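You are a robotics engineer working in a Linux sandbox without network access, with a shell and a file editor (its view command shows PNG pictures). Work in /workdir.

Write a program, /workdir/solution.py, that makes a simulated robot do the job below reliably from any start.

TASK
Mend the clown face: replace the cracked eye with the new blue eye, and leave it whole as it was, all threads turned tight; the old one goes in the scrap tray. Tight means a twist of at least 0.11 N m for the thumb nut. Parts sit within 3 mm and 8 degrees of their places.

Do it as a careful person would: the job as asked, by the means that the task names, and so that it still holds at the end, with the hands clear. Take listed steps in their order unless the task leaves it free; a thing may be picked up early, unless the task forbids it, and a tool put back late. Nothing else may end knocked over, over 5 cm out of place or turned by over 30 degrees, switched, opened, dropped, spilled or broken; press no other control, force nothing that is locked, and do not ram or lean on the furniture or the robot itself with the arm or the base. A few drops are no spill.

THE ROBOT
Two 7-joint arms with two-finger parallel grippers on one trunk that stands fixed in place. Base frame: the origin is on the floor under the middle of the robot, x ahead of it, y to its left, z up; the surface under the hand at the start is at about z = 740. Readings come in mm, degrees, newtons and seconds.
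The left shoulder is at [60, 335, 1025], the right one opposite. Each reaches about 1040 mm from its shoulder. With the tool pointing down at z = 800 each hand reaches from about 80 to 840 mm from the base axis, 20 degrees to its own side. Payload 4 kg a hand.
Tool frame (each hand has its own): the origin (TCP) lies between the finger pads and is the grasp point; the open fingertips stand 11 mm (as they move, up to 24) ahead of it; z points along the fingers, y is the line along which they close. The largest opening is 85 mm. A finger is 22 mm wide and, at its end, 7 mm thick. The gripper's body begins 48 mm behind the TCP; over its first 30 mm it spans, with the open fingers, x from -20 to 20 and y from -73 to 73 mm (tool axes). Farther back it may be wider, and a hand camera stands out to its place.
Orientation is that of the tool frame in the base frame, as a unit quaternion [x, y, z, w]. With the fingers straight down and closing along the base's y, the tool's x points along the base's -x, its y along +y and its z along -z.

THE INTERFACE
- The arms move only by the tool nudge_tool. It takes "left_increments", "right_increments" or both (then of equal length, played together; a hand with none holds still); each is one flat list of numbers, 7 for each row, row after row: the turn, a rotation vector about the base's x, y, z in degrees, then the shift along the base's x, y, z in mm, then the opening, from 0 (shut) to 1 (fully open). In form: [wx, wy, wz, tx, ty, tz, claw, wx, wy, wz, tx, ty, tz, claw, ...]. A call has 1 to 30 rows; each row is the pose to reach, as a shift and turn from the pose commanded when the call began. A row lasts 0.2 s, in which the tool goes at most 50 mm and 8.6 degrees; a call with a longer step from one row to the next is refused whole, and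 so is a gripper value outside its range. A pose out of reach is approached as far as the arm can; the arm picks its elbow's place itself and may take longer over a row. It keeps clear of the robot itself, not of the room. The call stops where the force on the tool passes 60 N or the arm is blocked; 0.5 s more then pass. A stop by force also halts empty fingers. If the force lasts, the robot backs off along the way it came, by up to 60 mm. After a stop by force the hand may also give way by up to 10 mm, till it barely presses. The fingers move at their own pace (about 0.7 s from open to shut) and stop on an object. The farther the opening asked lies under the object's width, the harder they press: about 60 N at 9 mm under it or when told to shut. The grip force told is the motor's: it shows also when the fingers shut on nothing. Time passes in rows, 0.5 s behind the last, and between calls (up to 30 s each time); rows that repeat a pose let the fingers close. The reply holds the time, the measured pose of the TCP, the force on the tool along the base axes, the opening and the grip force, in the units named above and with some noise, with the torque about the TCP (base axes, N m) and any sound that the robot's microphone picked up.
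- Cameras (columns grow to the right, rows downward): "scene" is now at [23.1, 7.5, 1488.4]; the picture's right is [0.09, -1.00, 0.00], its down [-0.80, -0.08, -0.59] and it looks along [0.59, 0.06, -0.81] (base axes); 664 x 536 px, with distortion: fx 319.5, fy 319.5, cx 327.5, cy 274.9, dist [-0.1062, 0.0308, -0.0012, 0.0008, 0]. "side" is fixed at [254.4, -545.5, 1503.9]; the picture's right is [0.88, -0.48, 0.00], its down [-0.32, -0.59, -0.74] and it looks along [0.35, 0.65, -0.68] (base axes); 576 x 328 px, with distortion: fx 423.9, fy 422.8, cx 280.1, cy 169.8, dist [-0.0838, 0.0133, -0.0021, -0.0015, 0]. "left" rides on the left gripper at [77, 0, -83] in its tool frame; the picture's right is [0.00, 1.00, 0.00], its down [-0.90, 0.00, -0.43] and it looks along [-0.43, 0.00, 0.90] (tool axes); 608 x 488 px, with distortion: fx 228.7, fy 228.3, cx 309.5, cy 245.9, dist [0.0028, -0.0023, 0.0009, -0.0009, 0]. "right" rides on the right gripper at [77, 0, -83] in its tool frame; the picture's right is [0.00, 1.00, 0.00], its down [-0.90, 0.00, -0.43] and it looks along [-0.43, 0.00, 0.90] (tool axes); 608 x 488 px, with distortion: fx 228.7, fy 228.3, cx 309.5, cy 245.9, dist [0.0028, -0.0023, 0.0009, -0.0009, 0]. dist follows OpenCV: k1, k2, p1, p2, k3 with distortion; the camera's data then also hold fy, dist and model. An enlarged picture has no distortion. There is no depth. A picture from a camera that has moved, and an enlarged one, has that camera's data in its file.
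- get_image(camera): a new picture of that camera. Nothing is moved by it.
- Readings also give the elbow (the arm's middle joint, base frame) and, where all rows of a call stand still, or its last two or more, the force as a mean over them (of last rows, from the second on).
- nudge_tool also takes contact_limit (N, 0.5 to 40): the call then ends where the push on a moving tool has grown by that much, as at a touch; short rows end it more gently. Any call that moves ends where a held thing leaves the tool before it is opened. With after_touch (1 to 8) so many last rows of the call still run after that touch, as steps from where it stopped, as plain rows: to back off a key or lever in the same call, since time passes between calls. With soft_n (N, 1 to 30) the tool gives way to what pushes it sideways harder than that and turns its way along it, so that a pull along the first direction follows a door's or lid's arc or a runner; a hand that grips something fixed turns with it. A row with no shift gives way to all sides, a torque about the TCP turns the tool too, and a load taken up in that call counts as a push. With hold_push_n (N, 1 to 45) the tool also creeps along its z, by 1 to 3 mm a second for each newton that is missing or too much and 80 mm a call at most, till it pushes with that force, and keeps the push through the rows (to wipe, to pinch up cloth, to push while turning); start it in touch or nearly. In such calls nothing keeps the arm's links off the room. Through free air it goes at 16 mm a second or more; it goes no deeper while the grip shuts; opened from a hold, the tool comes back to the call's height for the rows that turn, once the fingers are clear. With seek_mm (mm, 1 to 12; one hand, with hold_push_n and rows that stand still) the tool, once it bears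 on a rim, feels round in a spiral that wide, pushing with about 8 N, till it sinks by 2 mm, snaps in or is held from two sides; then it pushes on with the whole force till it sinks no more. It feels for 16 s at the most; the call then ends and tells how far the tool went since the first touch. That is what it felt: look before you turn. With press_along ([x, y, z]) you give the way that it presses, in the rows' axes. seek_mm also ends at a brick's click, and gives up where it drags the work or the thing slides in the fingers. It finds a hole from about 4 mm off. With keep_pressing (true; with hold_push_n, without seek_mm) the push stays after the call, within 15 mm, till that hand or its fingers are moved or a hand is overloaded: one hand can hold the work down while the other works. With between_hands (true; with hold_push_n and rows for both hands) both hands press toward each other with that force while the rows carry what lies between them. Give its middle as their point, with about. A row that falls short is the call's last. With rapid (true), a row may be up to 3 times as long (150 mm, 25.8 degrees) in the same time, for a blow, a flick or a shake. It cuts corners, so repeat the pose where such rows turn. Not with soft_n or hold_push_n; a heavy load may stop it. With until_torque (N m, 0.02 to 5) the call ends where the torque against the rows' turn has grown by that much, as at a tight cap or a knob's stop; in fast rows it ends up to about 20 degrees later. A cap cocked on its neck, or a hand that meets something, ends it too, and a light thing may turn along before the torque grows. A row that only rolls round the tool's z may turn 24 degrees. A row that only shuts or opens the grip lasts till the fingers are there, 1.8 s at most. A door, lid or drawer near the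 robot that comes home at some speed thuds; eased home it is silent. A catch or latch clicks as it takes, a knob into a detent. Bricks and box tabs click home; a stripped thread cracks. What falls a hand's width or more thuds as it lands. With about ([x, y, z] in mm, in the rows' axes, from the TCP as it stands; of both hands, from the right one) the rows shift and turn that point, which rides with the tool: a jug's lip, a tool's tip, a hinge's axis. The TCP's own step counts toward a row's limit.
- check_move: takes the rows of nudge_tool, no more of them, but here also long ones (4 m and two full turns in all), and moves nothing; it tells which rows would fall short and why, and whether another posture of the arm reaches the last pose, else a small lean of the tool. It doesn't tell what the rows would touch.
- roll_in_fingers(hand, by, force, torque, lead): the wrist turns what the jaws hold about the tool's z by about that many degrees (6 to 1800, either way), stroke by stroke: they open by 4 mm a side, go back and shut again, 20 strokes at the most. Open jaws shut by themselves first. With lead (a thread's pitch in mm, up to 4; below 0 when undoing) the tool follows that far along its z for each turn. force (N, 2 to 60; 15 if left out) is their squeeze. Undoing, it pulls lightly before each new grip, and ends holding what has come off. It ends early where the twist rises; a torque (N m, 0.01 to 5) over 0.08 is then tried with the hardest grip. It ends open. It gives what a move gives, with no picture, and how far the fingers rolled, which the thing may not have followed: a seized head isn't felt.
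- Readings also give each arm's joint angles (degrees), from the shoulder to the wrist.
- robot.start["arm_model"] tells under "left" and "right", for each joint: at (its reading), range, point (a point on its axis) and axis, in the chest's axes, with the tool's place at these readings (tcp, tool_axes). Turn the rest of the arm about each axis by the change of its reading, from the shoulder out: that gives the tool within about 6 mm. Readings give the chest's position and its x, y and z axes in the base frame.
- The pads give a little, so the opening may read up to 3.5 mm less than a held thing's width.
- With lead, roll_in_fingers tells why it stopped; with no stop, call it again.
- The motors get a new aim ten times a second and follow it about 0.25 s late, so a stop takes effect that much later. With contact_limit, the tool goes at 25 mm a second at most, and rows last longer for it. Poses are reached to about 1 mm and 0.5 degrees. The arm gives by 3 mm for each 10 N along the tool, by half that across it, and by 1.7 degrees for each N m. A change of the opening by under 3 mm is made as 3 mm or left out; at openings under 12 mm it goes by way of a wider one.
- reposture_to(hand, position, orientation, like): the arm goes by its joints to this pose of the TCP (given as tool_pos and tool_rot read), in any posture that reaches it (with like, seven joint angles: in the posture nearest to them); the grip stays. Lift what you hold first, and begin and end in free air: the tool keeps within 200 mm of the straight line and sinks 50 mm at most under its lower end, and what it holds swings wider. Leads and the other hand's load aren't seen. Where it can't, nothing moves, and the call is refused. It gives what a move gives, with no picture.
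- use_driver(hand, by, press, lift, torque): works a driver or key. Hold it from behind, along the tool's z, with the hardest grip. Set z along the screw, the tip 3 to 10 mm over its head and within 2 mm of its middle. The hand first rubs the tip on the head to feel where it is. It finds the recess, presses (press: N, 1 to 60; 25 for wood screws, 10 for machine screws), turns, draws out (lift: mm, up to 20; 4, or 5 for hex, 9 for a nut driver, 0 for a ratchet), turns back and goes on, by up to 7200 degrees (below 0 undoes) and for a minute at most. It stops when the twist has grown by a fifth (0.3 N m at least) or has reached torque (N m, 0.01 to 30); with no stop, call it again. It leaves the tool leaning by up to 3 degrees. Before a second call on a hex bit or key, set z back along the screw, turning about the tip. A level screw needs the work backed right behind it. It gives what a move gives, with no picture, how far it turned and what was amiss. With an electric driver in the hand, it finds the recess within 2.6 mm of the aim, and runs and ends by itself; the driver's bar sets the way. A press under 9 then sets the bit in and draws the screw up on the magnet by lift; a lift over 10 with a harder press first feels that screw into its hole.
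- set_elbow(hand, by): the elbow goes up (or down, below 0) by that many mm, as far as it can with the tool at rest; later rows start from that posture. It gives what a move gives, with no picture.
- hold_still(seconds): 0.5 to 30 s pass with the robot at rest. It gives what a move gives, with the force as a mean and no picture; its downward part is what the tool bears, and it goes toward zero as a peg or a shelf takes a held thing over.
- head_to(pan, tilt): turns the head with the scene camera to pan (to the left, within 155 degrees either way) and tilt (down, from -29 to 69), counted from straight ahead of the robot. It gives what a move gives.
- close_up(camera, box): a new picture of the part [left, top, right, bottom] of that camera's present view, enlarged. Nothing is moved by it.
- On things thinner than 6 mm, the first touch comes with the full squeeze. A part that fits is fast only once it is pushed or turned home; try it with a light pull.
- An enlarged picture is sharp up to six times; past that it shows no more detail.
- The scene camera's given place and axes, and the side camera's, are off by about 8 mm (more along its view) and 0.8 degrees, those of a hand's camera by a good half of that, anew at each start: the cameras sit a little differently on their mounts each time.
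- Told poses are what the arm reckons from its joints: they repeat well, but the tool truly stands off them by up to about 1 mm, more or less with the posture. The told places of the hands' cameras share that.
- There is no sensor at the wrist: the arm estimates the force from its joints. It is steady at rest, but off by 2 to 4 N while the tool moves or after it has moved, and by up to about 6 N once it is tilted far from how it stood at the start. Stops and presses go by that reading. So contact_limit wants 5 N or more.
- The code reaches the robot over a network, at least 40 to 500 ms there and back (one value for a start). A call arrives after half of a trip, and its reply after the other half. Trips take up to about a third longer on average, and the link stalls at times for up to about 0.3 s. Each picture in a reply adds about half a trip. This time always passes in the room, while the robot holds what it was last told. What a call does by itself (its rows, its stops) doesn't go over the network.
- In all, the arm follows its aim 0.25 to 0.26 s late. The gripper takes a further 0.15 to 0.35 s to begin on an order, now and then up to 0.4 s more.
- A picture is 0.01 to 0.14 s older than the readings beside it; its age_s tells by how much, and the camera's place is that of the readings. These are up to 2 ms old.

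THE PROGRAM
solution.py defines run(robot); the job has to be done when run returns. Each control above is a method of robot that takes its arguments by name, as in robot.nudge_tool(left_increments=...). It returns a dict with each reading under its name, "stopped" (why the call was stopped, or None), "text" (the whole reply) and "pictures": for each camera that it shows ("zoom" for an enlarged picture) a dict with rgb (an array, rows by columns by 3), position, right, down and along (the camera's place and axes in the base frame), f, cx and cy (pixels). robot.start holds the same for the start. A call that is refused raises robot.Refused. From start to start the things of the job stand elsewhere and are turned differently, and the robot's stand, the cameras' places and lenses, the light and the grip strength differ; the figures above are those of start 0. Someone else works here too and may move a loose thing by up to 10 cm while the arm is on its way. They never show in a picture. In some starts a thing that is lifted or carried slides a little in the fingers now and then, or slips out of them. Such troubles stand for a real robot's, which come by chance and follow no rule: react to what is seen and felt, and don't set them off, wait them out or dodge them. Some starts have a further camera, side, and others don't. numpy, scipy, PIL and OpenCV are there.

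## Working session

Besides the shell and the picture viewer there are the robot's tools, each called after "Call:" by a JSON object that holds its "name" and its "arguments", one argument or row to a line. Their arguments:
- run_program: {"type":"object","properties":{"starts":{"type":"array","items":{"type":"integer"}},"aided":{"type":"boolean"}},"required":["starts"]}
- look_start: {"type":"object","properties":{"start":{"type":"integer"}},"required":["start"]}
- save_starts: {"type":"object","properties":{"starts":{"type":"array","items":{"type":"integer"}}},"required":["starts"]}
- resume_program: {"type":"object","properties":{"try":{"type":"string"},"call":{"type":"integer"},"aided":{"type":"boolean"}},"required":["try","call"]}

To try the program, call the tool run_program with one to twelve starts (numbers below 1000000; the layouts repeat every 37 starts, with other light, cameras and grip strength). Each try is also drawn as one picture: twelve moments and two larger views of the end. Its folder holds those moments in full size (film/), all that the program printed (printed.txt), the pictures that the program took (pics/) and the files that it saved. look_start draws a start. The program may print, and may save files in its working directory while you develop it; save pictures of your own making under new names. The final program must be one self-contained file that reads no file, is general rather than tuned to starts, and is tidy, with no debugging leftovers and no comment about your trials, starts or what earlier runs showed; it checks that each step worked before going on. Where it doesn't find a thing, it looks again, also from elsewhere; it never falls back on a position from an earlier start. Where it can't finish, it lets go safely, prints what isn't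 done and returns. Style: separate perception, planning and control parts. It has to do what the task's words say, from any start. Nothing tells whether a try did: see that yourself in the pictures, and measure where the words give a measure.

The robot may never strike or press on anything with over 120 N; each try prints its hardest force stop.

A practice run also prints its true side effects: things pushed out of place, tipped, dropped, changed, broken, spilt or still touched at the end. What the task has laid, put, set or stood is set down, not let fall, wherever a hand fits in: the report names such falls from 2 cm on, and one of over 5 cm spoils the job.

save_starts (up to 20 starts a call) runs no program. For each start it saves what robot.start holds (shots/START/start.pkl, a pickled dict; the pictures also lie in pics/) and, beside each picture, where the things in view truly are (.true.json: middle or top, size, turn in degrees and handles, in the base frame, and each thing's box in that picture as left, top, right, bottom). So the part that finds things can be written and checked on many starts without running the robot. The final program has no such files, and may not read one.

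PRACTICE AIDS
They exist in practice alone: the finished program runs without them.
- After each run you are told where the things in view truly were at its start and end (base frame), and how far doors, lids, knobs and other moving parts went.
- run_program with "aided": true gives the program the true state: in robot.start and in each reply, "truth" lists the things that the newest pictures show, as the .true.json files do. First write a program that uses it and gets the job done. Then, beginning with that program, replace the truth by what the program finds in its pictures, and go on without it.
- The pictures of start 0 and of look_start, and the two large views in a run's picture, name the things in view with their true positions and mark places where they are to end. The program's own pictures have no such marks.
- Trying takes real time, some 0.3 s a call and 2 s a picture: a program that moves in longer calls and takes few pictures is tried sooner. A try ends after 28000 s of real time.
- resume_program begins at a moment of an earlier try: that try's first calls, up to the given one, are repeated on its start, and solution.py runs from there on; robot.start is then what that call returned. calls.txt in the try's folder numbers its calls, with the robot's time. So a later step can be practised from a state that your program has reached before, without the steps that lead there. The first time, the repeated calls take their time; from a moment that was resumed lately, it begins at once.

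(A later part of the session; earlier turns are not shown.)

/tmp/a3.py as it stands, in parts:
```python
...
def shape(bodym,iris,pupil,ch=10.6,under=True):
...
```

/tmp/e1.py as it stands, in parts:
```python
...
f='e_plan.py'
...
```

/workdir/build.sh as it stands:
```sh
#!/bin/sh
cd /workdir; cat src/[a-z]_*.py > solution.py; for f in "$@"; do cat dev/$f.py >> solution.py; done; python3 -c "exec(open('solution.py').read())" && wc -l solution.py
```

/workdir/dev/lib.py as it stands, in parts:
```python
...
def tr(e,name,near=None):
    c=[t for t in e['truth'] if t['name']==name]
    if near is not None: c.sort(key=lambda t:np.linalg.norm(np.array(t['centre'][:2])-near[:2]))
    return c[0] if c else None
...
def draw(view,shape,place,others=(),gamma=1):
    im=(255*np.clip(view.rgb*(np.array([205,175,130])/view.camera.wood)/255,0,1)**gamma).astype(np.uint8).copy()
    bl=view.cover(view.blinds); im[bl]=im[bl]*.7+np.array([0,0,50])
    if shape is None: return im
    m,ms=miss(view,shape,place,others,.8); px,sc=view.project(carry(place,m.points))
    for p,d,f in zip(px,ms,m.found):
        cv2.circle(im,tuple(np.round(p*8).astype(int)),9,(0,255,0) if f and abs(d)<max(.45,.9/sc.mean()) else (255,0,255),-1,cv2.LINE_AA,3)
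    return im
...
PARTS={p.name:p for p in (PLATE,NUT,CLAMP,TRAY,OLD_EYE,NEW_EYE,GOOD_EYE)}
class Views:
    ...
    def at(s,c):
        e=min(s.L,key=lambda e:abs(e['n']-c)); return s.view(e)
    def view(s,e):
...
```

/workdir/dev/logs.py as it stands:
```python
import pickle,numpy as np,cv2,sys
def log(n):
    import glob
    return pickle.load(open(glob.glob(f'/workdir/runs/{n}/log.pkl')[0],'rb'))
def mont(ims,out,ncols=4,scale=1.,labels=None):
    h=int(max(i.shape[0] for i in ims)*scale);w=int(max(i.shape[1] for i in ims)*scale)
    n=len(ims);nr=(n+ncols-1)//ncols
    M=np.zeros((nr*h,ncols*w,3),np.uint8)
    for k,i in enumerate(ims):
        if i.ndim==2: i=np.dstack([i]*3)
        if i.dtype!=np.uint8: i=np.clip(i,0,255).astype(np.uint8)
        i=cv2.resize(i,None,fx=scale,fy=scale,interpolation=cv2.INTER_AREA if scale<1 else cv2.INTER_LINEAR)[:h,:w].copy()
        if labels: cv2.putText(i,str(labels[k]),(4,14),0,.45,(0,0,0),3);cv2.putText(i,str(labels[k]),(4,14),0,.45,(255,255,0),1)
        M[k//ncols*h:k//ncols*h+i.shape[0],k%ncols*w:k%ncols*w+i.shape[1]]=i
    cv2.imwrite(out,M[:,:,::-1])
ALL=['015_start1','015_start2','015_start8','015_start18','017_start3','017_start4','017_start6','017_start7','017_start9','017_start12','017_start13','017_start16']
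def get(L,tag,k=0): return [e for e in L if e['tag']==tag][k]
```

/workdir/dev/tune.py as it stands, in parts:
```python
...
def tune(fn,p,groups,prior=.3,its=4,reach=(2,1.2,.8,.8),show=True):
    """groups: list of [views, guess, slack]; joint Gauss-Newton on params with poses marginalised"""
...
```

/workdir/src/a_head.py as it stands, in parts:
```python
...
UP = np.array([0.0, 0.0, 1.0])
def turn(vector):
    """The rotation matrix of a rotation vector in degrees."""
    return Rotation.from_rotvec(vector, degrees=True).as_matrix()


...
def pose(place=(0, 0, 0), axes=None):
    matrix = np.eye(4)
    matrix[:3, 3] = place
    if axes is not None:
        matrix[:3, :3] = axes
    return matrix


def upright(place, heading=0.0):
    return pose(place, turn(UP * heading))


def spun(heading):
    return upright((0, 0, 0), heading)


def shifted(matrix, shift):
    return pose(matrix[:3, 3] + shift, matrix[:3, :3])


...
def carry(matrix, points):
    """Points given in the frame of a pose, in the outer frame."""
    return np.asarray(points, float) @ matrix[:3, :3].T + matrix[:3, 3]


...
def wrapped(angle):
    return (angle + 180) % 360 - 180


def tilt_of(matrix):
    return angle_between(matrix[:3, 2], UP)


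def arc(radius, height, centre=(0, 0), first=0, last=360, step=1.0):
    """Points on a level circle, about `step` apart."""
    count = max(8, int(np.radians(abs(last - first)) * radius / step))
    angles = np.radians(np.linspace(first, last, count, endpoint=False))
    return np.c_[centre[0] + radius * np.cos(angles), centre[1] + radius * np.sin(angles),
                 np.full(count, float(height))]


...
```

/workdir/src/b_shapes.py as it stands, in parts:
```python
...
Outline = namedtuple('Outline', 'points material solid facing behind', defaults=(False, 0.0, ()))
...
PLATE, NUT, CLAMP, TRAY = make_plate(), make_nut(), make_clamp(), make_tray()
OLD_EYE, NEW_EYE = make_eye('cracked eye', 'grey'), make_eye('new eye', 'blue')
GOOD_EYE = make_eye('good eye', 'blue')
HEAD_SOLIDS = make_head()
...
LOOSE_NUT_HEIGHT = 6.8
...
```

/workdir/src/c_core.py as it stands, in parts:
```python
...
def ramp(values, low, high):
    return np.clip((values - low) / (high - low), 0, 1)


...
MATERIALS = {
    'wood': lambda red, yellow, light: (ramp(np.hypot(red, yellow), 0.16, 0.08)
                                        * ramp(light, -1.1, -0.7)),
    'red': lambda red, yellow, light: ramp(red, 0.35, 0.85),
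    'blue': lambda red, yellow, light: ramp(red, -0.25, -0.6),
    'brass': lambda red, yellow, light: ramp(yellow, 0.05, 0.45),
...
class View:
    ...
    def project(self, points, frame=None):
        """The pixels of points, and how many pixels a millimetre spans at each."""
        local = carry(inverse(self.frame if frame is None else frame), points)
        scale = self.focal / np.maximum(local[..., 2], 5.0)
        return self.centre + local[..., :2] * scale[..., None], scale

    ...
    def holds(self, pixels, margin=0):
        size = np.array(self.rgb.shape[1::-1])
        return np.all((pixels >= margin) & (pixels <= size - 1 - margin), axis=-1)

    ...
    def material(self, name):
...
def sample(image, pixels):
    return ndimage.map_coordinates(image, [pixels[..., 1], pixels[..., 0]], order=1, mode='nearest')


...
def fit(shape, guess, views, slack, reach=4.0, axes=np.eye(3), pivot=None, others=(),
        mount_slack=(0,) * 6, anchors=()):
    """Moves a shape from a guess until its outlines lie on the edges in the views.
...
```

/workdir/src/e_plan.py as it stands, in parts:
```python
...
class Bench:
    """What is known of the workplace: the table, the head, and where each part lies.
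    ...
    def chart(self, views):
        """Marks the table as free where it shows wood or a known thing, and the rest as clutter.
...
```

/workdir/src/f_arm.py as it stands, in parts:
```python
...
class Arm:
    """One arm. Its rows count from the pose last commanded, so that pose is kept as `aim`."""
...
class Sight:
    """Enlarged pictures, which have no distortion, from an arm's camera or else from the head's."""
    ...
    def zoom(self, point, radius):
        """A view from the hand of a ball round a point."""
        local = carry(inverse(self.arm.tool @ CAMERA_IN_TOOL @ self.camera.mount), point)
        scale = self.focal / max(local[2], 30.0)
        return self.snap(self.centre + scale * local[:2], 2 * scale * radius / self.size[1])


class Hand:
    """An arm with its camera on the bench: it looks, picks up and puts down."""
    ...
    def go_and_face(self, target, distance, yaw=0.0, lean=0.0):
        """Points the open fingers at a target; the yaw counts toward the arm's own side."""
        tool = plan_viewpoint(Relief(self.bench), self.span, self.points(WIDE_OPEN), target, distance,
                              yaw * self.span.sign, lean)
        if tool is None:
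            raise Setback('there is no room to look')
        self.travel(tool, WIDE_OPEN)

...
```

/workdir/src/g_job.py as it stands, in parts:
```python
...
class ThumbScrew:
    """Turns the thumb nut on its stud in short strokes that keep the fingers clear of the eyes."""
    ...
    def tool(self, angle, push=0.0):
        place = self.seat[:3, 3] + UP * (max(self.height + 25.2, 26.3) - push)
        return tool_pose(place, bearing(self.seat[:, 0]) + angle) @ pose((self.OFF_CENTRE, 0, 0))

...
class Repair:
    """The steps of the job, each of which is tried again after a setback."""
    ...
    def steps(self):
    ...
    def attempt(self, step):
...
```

```bash
cd /workdir && cat > /tmp/w.py <<'E'
exec(open('/workdir/dev/lib.py').read())
for n,P in (('025_start0',[552,-201,760]),('023_start6',None)):
    V=Views(n); best=[]
    for e in V.L:
        t=tr(e,'face plate')
        if t and t.get('tilt',0)>100 and e['tool'] is not None:
            v=V.view(e); px,sc=v.project(np.array(t['centre'],float))
            if v.holds(px,20): best.append((float(sc),e['n'],px.round(),t['centre'],t['tilt'],t['yaw'],v.rgb.shape))
    for b in sorted(best,key=lambda b:-b[0])[:6]: print(n,b)
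E
python3 /tmp/w.py; ls runs/025_start0/film; python3 -c "
from PIL import Image
print(Image.open('/workdir/runs/025_start0/film.png').size)"
```

```text
025_start0 (2.698037315117866, 369, array([56., 32.]), [552.0, -201.0, 760.0], 146, -175.0, (486, 608, 3))
025_start0 (2.241576308118105, 435, array([ 37., 295.]), [552.0, -201.0, 760.0], 146, -175.0, (486, 608, 3))
025_start0 (2.2403077653705616, 497, array([ 23., 300.]), [552.0, -201.0, 760.0], 146, -175.0, (486, 608, 3))
025_start0 (2.239161677391365, 371, array([ 49., 295.]), [552.0, -201.0, 760.0], 146, -175.0, (486, 608, 3))
025_start0 (1.1402092996808895, 451, array([49., 26.]), [552.0, -201.0, 760.0], 146, -175.0, (486, 608, 3))
025_start0 (1.0079894079560918, 445, array([206., 107.]), [552.0, -201.0, 760.0], 146, -175.0, (486, 608, 3))
023_start6 (2.694458969566035, 137, array([528.,  87.]), [628.0, 155.0, 767.0], 134, 83.0, (486, 608, 3))
023_start6 (2.6917046974036825, 373, array([526.,  87.]), [628.0, 155.0, 767.0], 134, 83.0, (486, 608, 3))
023_start6 (2.6907014711047044, 255, array([525.,  89.]), [628.0, 155.0, 767.0], 134, 83.0, (486, 608, 3))
023_start6 (2.689957105015552, 496, array([526.,  88.]), [628.0, 155.0, 767.0], 134, 83.0, (486, 608, 3))
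023_start6 (2.6889317177251195, 78, array([524.,  90.]), [628.0, 155.0, 767.0], 134, 83.0, (486, 608, 3))
023_start6 (2.685508166372929, 314, array([523.,  91.]), [628.0, 155.0, 767.0], 134, 83.0, (486, 608, 3))
00_0s.png
01_18s.png
02_57s.png
03_80s.png
04_150s.png
05_200s.png
06_280s.png
07_348s.png
08_495s.png
09_634s.png
10_869s.png
11_929s.png
(1280, 1000)
```

View /workdir/runs/025_start0/film.png

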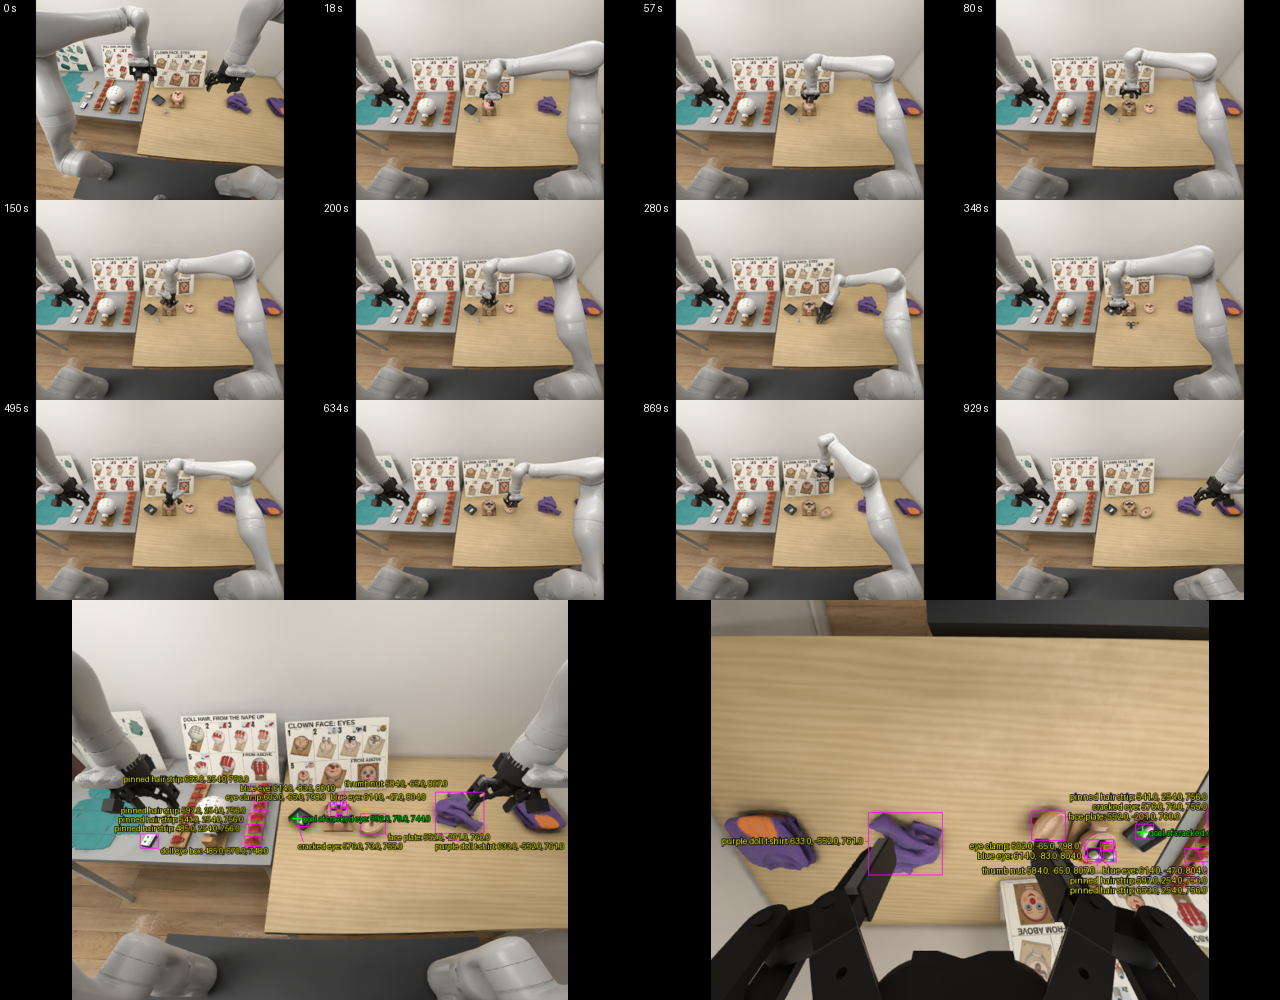

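```bash
cd /workdir && ls dev; grep -n "" runs/025_start0/out.txt | grep -A8 "INJECT drop ('drop', 'face" | cut -c1-170; sed -n 360,372p runs/025_start0/calls.txt | cut -c1-150; tail -40 runs/024*/solution.py | cut -c1-200
```

```text
base.py
cal.pkl
collect.py
ed.py
exam.py
hook.py
inject.py
lib.py
logs.py
scen1.py
scen2.py
seed.py
sm.py
tune.py
vis.py
x.py
x1.py
250:[ 637 c361]    INJECT drop ('drop', 'face plate', 'Seat', 0.7) [ 597.4 -112.7  892.8]
251:[ 640 c363]    !! SETBACK the part slipped out of the fingers (injected)
252:[ 640 c363] recover 
253:[ 643 c365] fit_plate 
254:[ 643 c365]  bring face plate Seat
255:[ 643 c365]   search face plate
256:[ 644 c367]    examine face plate [ 625.9  -108.61  782.08]
257:[ 649 c371]     = recognise face plate Fit(0.31 P[623.9 -81.2 739.8] h129.6 t0.0) err[ 71.6 120.1   6.1] yaw-175.0 tilt146
258:[ 649 c371]    = examine  False 
360 635.4 s nudge_tool
361 637.0 s nudge_tool
362 638.4 s nudge_tool
363 640.0 s nudge_tool
364 641.7 s nudge_tool
365 642.7 s nudge_tool
366 644.2 s nudge_tool
367 644.3 s close_up
368 645.9 s nudge_tool
369 646.0 s close_up
370 648.8 s nudge_tool
371 649.1 s close_up
372 679.2 s close_up
        if not snapped:
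            self.bring(PLATE, Parking())
            raise Setback('the face plate does not snap on')
        self.bench.places[PLATE] = seat

    def check_scrap(self):
        self.look_at(TRAY)
        with suppress(Setback):
            self.hand.confirm(OLD_EYE)
        self.scrap_old_eye()


def run(robot):
    arms = {side: Arm(robot, side) for side in REST_PLACES}
    try:
        for side, arm in arms.items():
            arm.glide(tool_pose(REST_PLACES[side]))
        repair = Repair(*find_head(robot, arms))
    except Setback as setback:
        print(f'Nothing is done: {setback}.')
        return
    steps = repair.steps()
    try:
        while steps:
            repair.attempt(steps[0][1])
            steps.pop(0)
        print('The clown face is mended, and the cracked eye is in the scrap tray.')
    except Setback as setback:
        print(f'Gave up: {setback}. Not done: {"; ".join(name for name, _ in steps)}.')
    with suppress(Setback):
        repair.hand.travel(tool_pose(REST_PLACES[repair.hand.arm.side]))

def run(robot):
    arm = Arm(robot, 'right'); arm.grip = 0.0
    start = arm.aim
    def show(tag): print(tag, arm.reading('tool_pos'), arm.reading('ft_force'), arm.reading('ft_torque'), arm.opening, arm.reply['stopped'])
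    show('start')
    for k in range(1, 9):
        arm.move(shifted(start @ spun(-TW * min(k, 2) / 2), UP * 1.5 * k), rest=1); show(k)
TW=0
```

```bash
cd /workdir && cat > dev/mkres.py <<'E'
# mkres.py 025_0 CALL STEP [forget names...] -> dev/res.py (state of that moment; runs the steps from STEP on)
import sys,base64,zlib
exec(open('/workdir/dev/lib.py').read())
def state(n,call):
    V=Views(n.replace('_','_start')); L=V.L
    e=[x for x in L if x['n']>=call][0]; v=V.view(e)
    side='left' if e['head'][1,3]>0 else 'right'
    txt=open(f'/workdir/runs/{V.n}/out.txt').read()
    import re
    cal=int(re.findall(r'c(\d+)\] +bring face plate',txt)[0]); first=int(re.findall(r'c(\d+)\] +approach_face',txt)[-1])
    early=[x for x in L if x['tool'] is not None and first<x['n']<=cal]
    end=int(re.findall(r'c(\d+)\] += mount_by_face',txt)[-1])
    wide=[V.view(dict(x,mount=e['mount'])) for x in early if x['n']<=end and x['pic']['f']<260]
    b=Bench(e['head']); b.places={PARTS[k]:p for k,p in [x for x in L if x['n']>cal][0]['places'].items()}; b.chart(wide)
    seats=[x for x in L if 'good eye' in x['places']]
    return dict(side=side,head=e['head'],mount=e['mount'],wood=e['wood'],places=e['places'],free=b.free,clutter=b.clutter.astype(np.float16),seats=seats[0]['places'] if seats else {}),v,wide
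if __name__=='__main__':
    S,v,wide=state(sys.argv[1],int(sys.argv[2])); print(len(wide),S['side'],list(S['places']))
    S={k:(x.tolist() if isinstance(x,np.ndarray) and x.size<20 else {a:b.tolist() for a,b in x.items()} if isinstance(x,dict) else x.tobytes() if isinstance(x,np.ndarray) else x) for k,x in S.items()}
    blob=base64.b64encode(zlib.compress(pickle.dumps(S,2),9)).decode()
    open('/workdir/dev/res.py','w').write(f'''
import base64, zlib
_ST = pickle.loads(zlib.decompress(base64.b64decode({blob!r})))
def _restore(robot):
    P = {{p.name: p for p in (PLATE, NUT, CLAMP, TRAY, OLD_EYE, NEW_EYE, GOOD_EYE)}}
    arm = Arm(robot, _ST['side']); sight = Sight(robot, arm)
    sight.camera.mount, sight.camera.wood = np.array(_ST['mount']), np.array(_ST['wood'])
    b = Bench(np.array(_ST['head'])); b.places = {{P[k]: np.array(p) for k, p in _ST['places'].items()}}
    b.free = np.frombuffer(_ST['free'], bool).reshape(b.free.shape); b.clutter = np.frombuffer(_ST['clutter'], np.float16).reshape(b.free.shape).astype(np.float32)
    hand = Hand(arm, sight, b); r = Repair(hand, [])
    for p in P.values(): hand.last_seen[p] = arm.tool[:3, 3]
    if _ST['seats']:
        r.seats.update({{p: np.array(_ST['seats'][p.name]) for p in (NUT, CLAMP, OLD_EYE, GOOD_EYE)}}); r.seats[NEW_EYE] = r.seats[OLD_EYE]
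        r.screw = ThumbScrew(hand, r.seats[NUT]); r.seats[NUT] = shifted(r.seats[NUT], UP * LOOSE_NUT_HEIGHT)
    return r
def _run(robot):
    r = _restore(robot)
    if '_experiment' in globals(): return _experiment(r)
    try:
        for name, step in r.steps()[{sys.argv[3]}]: r.attempt(step); print('ok', name)
    except Setback as e: print('gave up', e)
''')
E
python3 dev/mkres.py 025_0 365 9:10 && cat > dev/x.py <<'E'
def _experiment(r):
    h = r.hand; c = np.array([552, -201, 765.])
    h.bench.places[PLATE] = upright((552, -201, 745))
    h.go_and_face(c, 200); h.sight.wide()
    for d, yaw, lean in ((145, 0, 0), (145, 55, 0), (70, 55, 0), (70, 110, 0), (70, 160, 0), (70, 210, 0), (70, 0, 0), (70, 0, 30)):
        with suppress(Setback):
            h.go_and_face(c, d, yaw, lean); h.sight.zoom(c, 100 if d > 100 else 62)
E
./build.sh hook res x; rm -f out.txt
```

```text
4 right ['scrap tray', 'good eye', 'cracked eye', 'new eye', 'eye clamp', 'thumb nut']
1941 solution.py
```

Call:
{"name": "resume_program", "arguments": {
  "try": "025_start0",
  "call": 365,
  "aided": true
}}

```text
start 0: the program ran to its end; ended at 671 s after 20 calls; force stops 0; side effects: none; picture: runs/026_start0/film.png
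truly, at the start (base frame, mm): blue eye middle [614.0, -47.0, 804.0], turned -90.0 degrees; blue eye middle [492.0, 14.0, 757.0], turned 76.0 degrees; face plate middle [605.0, -65.0, 818.0], turned -90.0 degrees; cracked eye middle [614.0, -83.0, 804.0], turned -90.0 degrees; mend scrap top [593.0, 78.0, 744.0], turned -128.0 degrees; pinned hair strip middle [541.0, 254.0, 756.0], turned 0.0 degrees; pinned hair strip middle [485.0, 254.0, 756.0], turned 0.0 degrees; pinned hair strip middle [597.0, 254.0, 756.0], turned 0.0 degrees; scrap tray middle [593.0, 78.0, 751.0], turned -128.0 degrees; pinned hair strip middle [653.0, 254.0, 756.0], turned 0.0 degrees; pinned hair strip middle [709.0, 254.0, 756.0], turned 0.0 degrees; pinned hair strip middle [765.0, 254.0, 756.0], turned 0.0 degrees; leaflet middle [843.0, -70.0, 873.0], turned -84.0 degrees
truly, at the end (base frame, mm): blue eye middle [614.0, -47.0, 804.0], turned -90.0 degrees; blue eye middle [614.0, -83.0, 804.0], turned 67.0 degrees; eye clamp middle [602.0, -65.0, 798.0], turned -90.0 degrees; thumb nut middle [584.0, -65.0, 807.0], turned -132.0 degrees; face plate middle [552.0, -201.0, 760.0], turned -175.0 degrees; cracked eye middle [576.0, 73.0, 755.0], turned 85.0 degrees; mend scrap top [592.0, 79.0, 744.0], turned -128.0 degrees; scrap tray middle [592.0, 79.0, 751.0], turned -128.0 degrees; leaflet middle [843.0, -70.0, 873.0], turned -84.0 degrees; pinned hair strip middle [485.0, 254.0, 756.0], turned 0.0 degrees; purple doll t-shirt middle [633.0, -552.0, 761.0], its own corners (two of the hem, then the upper outer ends) [[572.0, -631.0, 742.0], [622.0, -616.0, 762.0], [727.0, -631.0, 743.0], [596.0, -459.0, 741.0]], the middle of its top edge [720.0, -581.0, 748.0], 26% lying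 open; pinned hair strip middle [541.0, 254.0, 756.0], turned 0.0 degrees; pinned hair strip middle [597.0, 254.0, 756.0], turned 0.0 degrees; doll eye box middle [485.0, 670.0, 748.0], turned -6.0 degrees; pinned hair strip middle [653.0, 254.0, 756.0], turned 0.0 degrees
```

```bash
cd /workdir
cat > /tmp/w.py <<'E'
exec(open('/workdir/dev/lib.py').read())
V=Views('026_start0'); ims=[cv2.resize(draw(V.view(e),None,None),(500,400)) for e in V.L]
print([ (e['n'],tr(e,'face plate')) for e in V.L][-1])
while len(ims)%3: ims.append(ims[0]*0)
cv2.imwrite('/tmp/m.png',np.vstack([np.hstack(ims[i:i+3]) for i in range(0,len(ims),3)])[...,::-1])
E
python3 /tmp/w.py
```

```text
(20, {'name': 'face plate', 'centre': [552.0, -201.0, 760.0], 'size': [84.0, 94.0, 52.0], 'yaw': -175.0, 'tilt': 146, 'foot_top_z': [706.0, 814.0]})
```

View /tmp/m.png

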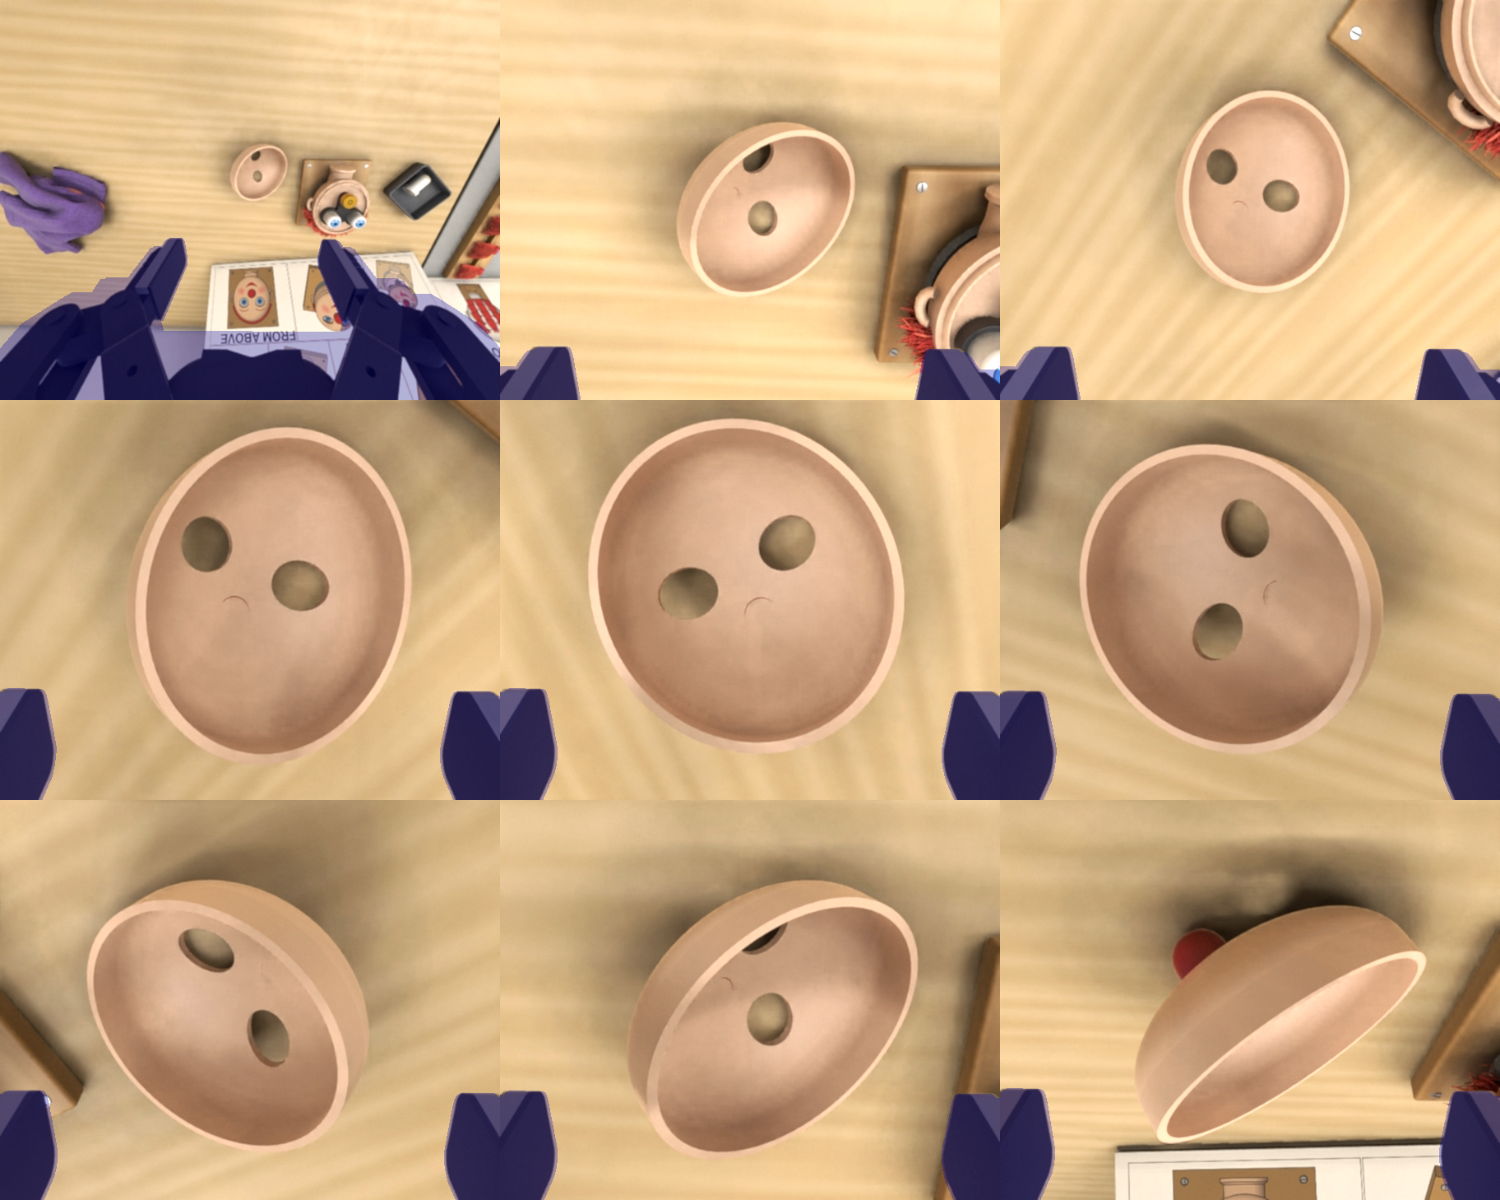

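```bash
cd /workdir && cp -r src src_025 && cat dev/ed.py && cat dev/tune.py | head -60 && cat > /tmp/w.py <<'E'
exec(open('/workdir/dev/lib.py').read())
V=Views('026_start0'); vs=[V.view(e) for e in V.L]
def cols(v,p):
    v.material('red'); px=v.project(np.array(p,float))[0]; 
    return np.round([sample(c,px[None])[0] for c in v._colours],2)
for v in vs[:3]:
    print([cols(v,[552+dx,-201+dy,770]) for dx,dy in ((-15,-20),(20,0),(20,20),(-10,30),(30,-20),(0,-70),(-70,0))])
V=Views('023_start6')
for c in (137,373):
    v=V.at(c); print([cols(v,[628+dx,155+dy,775]) for dx,dy in ((-15,-20),(20,0),(20,20),(-10,30),(0,0),(0,-20),(-70,0))])
E
python3 /tmp/w.py
```

```text
def sub(p,a,b,n=1):
    p='/workdir/src/'+p; s=open(p).read(); assert s.count(a)>=1,(p,a); assert n==0 or s.count(a)==n,(p,a,s.count(a)); open(p,'w').write(s.replace(a,b))
def between(p,a,b,new):
    p='/workdir/src/'+p; s=open(p).read(); i=s.index(a); j=s.index(b,i) if b else len(s); open(p,'w').write(s[:i]+new+s[j:])
from scipy.spatial import cKDTree
def sdist(v,o,place,edges):
    pts,nr=trace(o,place,v,v.frame); px,sc=v.project(carry(place,pts)); k=cKDTree(px).query(edges)[1]
    return np.sum((edges-px[k])*nr[k],1)/sc[k]
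def tune(fn,p,groups,prior=.3,its=4,reach=(2,1.2,.8,.8),show=True):
    """groups: list of [views, guess, slack]; joint Gauss-Newton on params with poses marginalised"""
    p=np.array(p,float)
    for it in range(its):
        HH=np.eye(len(p))*prior**2; gg=np.zeros(len(p)); S=fn(p); Sd=[fn(p+.05*w) for w in np.eye(len(p))]; per=[[] for _ in S]
        for g in groups:
            V,guess,slack=g[:3]; f=fit(S,guess,V,slack,max(reach[it],2)); place=f.place; g[3:]=[f]; r=[];J=[];K=[]
            free=np.flatnonzero(slack)
            for v in V:
                for k,o in enumerate(S):
                    m,ms=miss(v,[o],place,reach=reach[it]); ok=m.found&(abs(ms)<reach[it]); per[k].append((len(ms),ok&(abs(ms)<.45),ms[ok]))
                    e=m.edges[ok]
                    if len(e)<3: continue
                    r0=sdist(v,o,place,e); r.append(r0); J.append(np.array([(sdist(v,s[k],place,e)-r0)/.05 for s in Sd]).T)
                    ks=[]
                    for j in free:
                        d=np.eye(6)[j]*.1; pl=pose(place[:3,3]+d[:3],turn(d[3:])@place[:3,:3]); ks.append((sdist(v,o,pl,e)-r0)/.1)
                    K.append(np.array(ks).reshape(len(free),len(e)).T)
            if not r: continue
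            r=np.concatenate(r);J=np.vstack(J);K=np.vstack(K); w=1/np.sqrt(1+(r/(.3*reach[it]))**2); r=r*w;J=J*w[:,None];K=K*w[:,None]
            A=np.linalg.inv(K.T@K+np.diag((.5/np.array(slack,float)[free])**2)); HH+=J.T@J-J.T@K@A@K.T@J; gg+=J.T@r-J.T@K@A@K.T@r
        p=p-np.linalg.solve(HH,gg)
    print('params',p)
    for k,x in enumerate(per):
        n=sum(a for a,_,_ in x); ms=np.concatenate([c for _,_,c in x]); print('  outline',k,'n',n,'hit',round(sum(b.sum() for _,b,_ in x)/max(n,1),2),'mean',ms.mean().round(2),'sd',ms.std().round(2))
    return p
[array([ 0.07, -0.04, -0.04]), array([ 0.05, -0.12,  0.16]), array([ 0.05, -0.1 ,  0.14]), array([ 0.06, -0.09,  0.06]), array([ 0.08, -0.07, -0.05]), array([0.  , 0.  , 0.14]), array([-0.  , -0.  ,  0.13])]
[array([ 0.08, -0.04, -0.01]), array([ 0.05, -0.11,  0.23]), array([ 0.04, -0.09,  0.22]), array([ 0.06, -0.08,  0.08]), array([ 0.07, -0.07,  0.07]), array([ 0.  , -0.01,  0.25]), array([-0. , -0. ,  0.2])]
[array([ 0.08, -0.05,  0.02]), array([ 0.05, -0.11,  0.18]), array([ 0.05, -0.11,  0.19]), array([ 0.06, -0.1 ,  0.15]), array([ 0.07, -0.06,  0.02]), array([0.01, 0.03, 0.18]), array([0.  , 0.02, 0.14])]
[array([ 0.04, -0.12,  0.11], dtype=float32), array([ 0.05, -0.09,  0.07], dtype=float32), array([ 0.04, -0.11,  0.14], dtype=float32), array([ 0.14, -0.07, -0.44], dtype=float32), array([ 0.08, -0.08, -0.16], dtype=float32), array([ 0.06, -0.1 ,  0.02], dtype=float32), array([ 0.06, -0.09, -0.08], dtype=float32)]
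[array([ 0.05, -0.12,  0.03], dtype=float32), array([ 0.05, -0.09, -0.02], dtype=float32), array([ 0.03, -0.11,  0.06], dtype=float32), array([ 0.14, -0.05, -0.49], dtype=float32), array([ 0.07, -0.09, -0.21], dtype=float32), array([ 0.05, -0.1 , -0.04], dtype=float32), array([ 0.06, -0.09, -0.19], dtype=float32)]
```

```bash
cd /workdir && cat > /tmp/w.py <<'E'
exec(open('/workdir/dev/lib.py').read()); exec(open('/workdir/dev/tune.py').read())
MATERIALS['skin']=lambda red,yellow,light: ramp(red-yellow,0.03,0.13)*ramp(yellow,-0.26,-0.16)
V=Views('026_start0'); vs=[V.view(e) for e in V.L]
def fn(p):
    oval=arc(1,0,step=0.02)
    holes=[]
    for s in (1,-1):
        h=arc(p[4],0,(8.7,s*18),step=.6); r=np.hypot(h[:,0]/p[2],h[:,1]/p[3]); h[:,2]=p[5]*(1-r**2.9)**(1/2.9); holes.append(h)
    return [Outline(oval*[p[0],p[1],1],None,facing=-.2),Outline(oval*[p[2],p[3],1],None,facing=-.2),Outline(PLATE.shape[2].points,'skin',True),*(Outline(h,None,facing=-.75) for h in holes)]
p=[47.3,42.3,44.4,39.4,10.5,28.2]
S=fn(p); fits=[]
for way in range(0,360,30):
  for spin in (0,45,90,135,180,225,270,315):
    R=spun(way)@pose(axes=turn((0,146,0)))@spun(spin); g=shifted(R,np.array([552,-201,760])-carry(R,(0,0,26)))
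    if abs(wrapped(way+30))>70 and abs(wrapped(way-30))>70: continue
    fits.append(fit(S,g,vs[1:3],(5,5,5,15,15,15),12.,pivot=(0,0,8)))
fits.sort(key=lambda f:-f.score); print([round(f.score,2) for f in fits[:20]])
g=[vs[1:8],fits[0].place,(2,2,2,3,3,3)]
p=tune(fn,p,[g]); pl=g[3].place; print(pl,tilt_of(pl),carry(pl,(0,0,26)),carry(pl,PLATE.points)[:,2].min())
ims=[cv2.resize(draw(v,fn(p),pl),(500,400)) for v in vs]
ims[0]=cv2.resize(np.dstack([(vs[0].material('skin')*255).astype(np.uint8)]*3),(500,400))
cv2.imwrite('/tmp/m.png',np.vstack([np.hstack(ims[i:i+3]) for i in range(0,len(ims),3)])[...,::-1])
E
time python3 /tmp/w.py
```

```text
[0.8, 0.8, 0.8, 0.8, 0.79, 0.79, 0.58, 0.56, 0.55, 0.54, 0.54, 0.47, 0.45, 0.43, 0.43, 0.4, 0.4, 0.38, 0.38, 0.37]
params [47.19 42.15 44.24 39.43  9.13 30.9 ]
  outline 0 n 2198 hit 0.94 mean 0.0 sd 0.17
  outline 1 n 2198 hit 0.99 mean 0.01 sd 0.16
  outline 2 n 2344 hit 0.65 mean -0.1 sd 0.39
  outline 3 n 384 hit 0.65 mean -0.05 sd 0.36
  outline 4 n 480 hit 0.46 mean -0.23 sd 0.39
[[  -0.17    0.98   -0.12  555.13]
 [   0.84    0.08   -0.54 -186.76]
 [  -0.52   -0.2    -0.83  780.97]
 [   0.      0.      0.      1.  ]] 146.19367025005738 [ 551.96 -200.88  759.37] 739.6545946186615
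real	0m13.899s
user	0m13.944s
sys	0m0.140s
```

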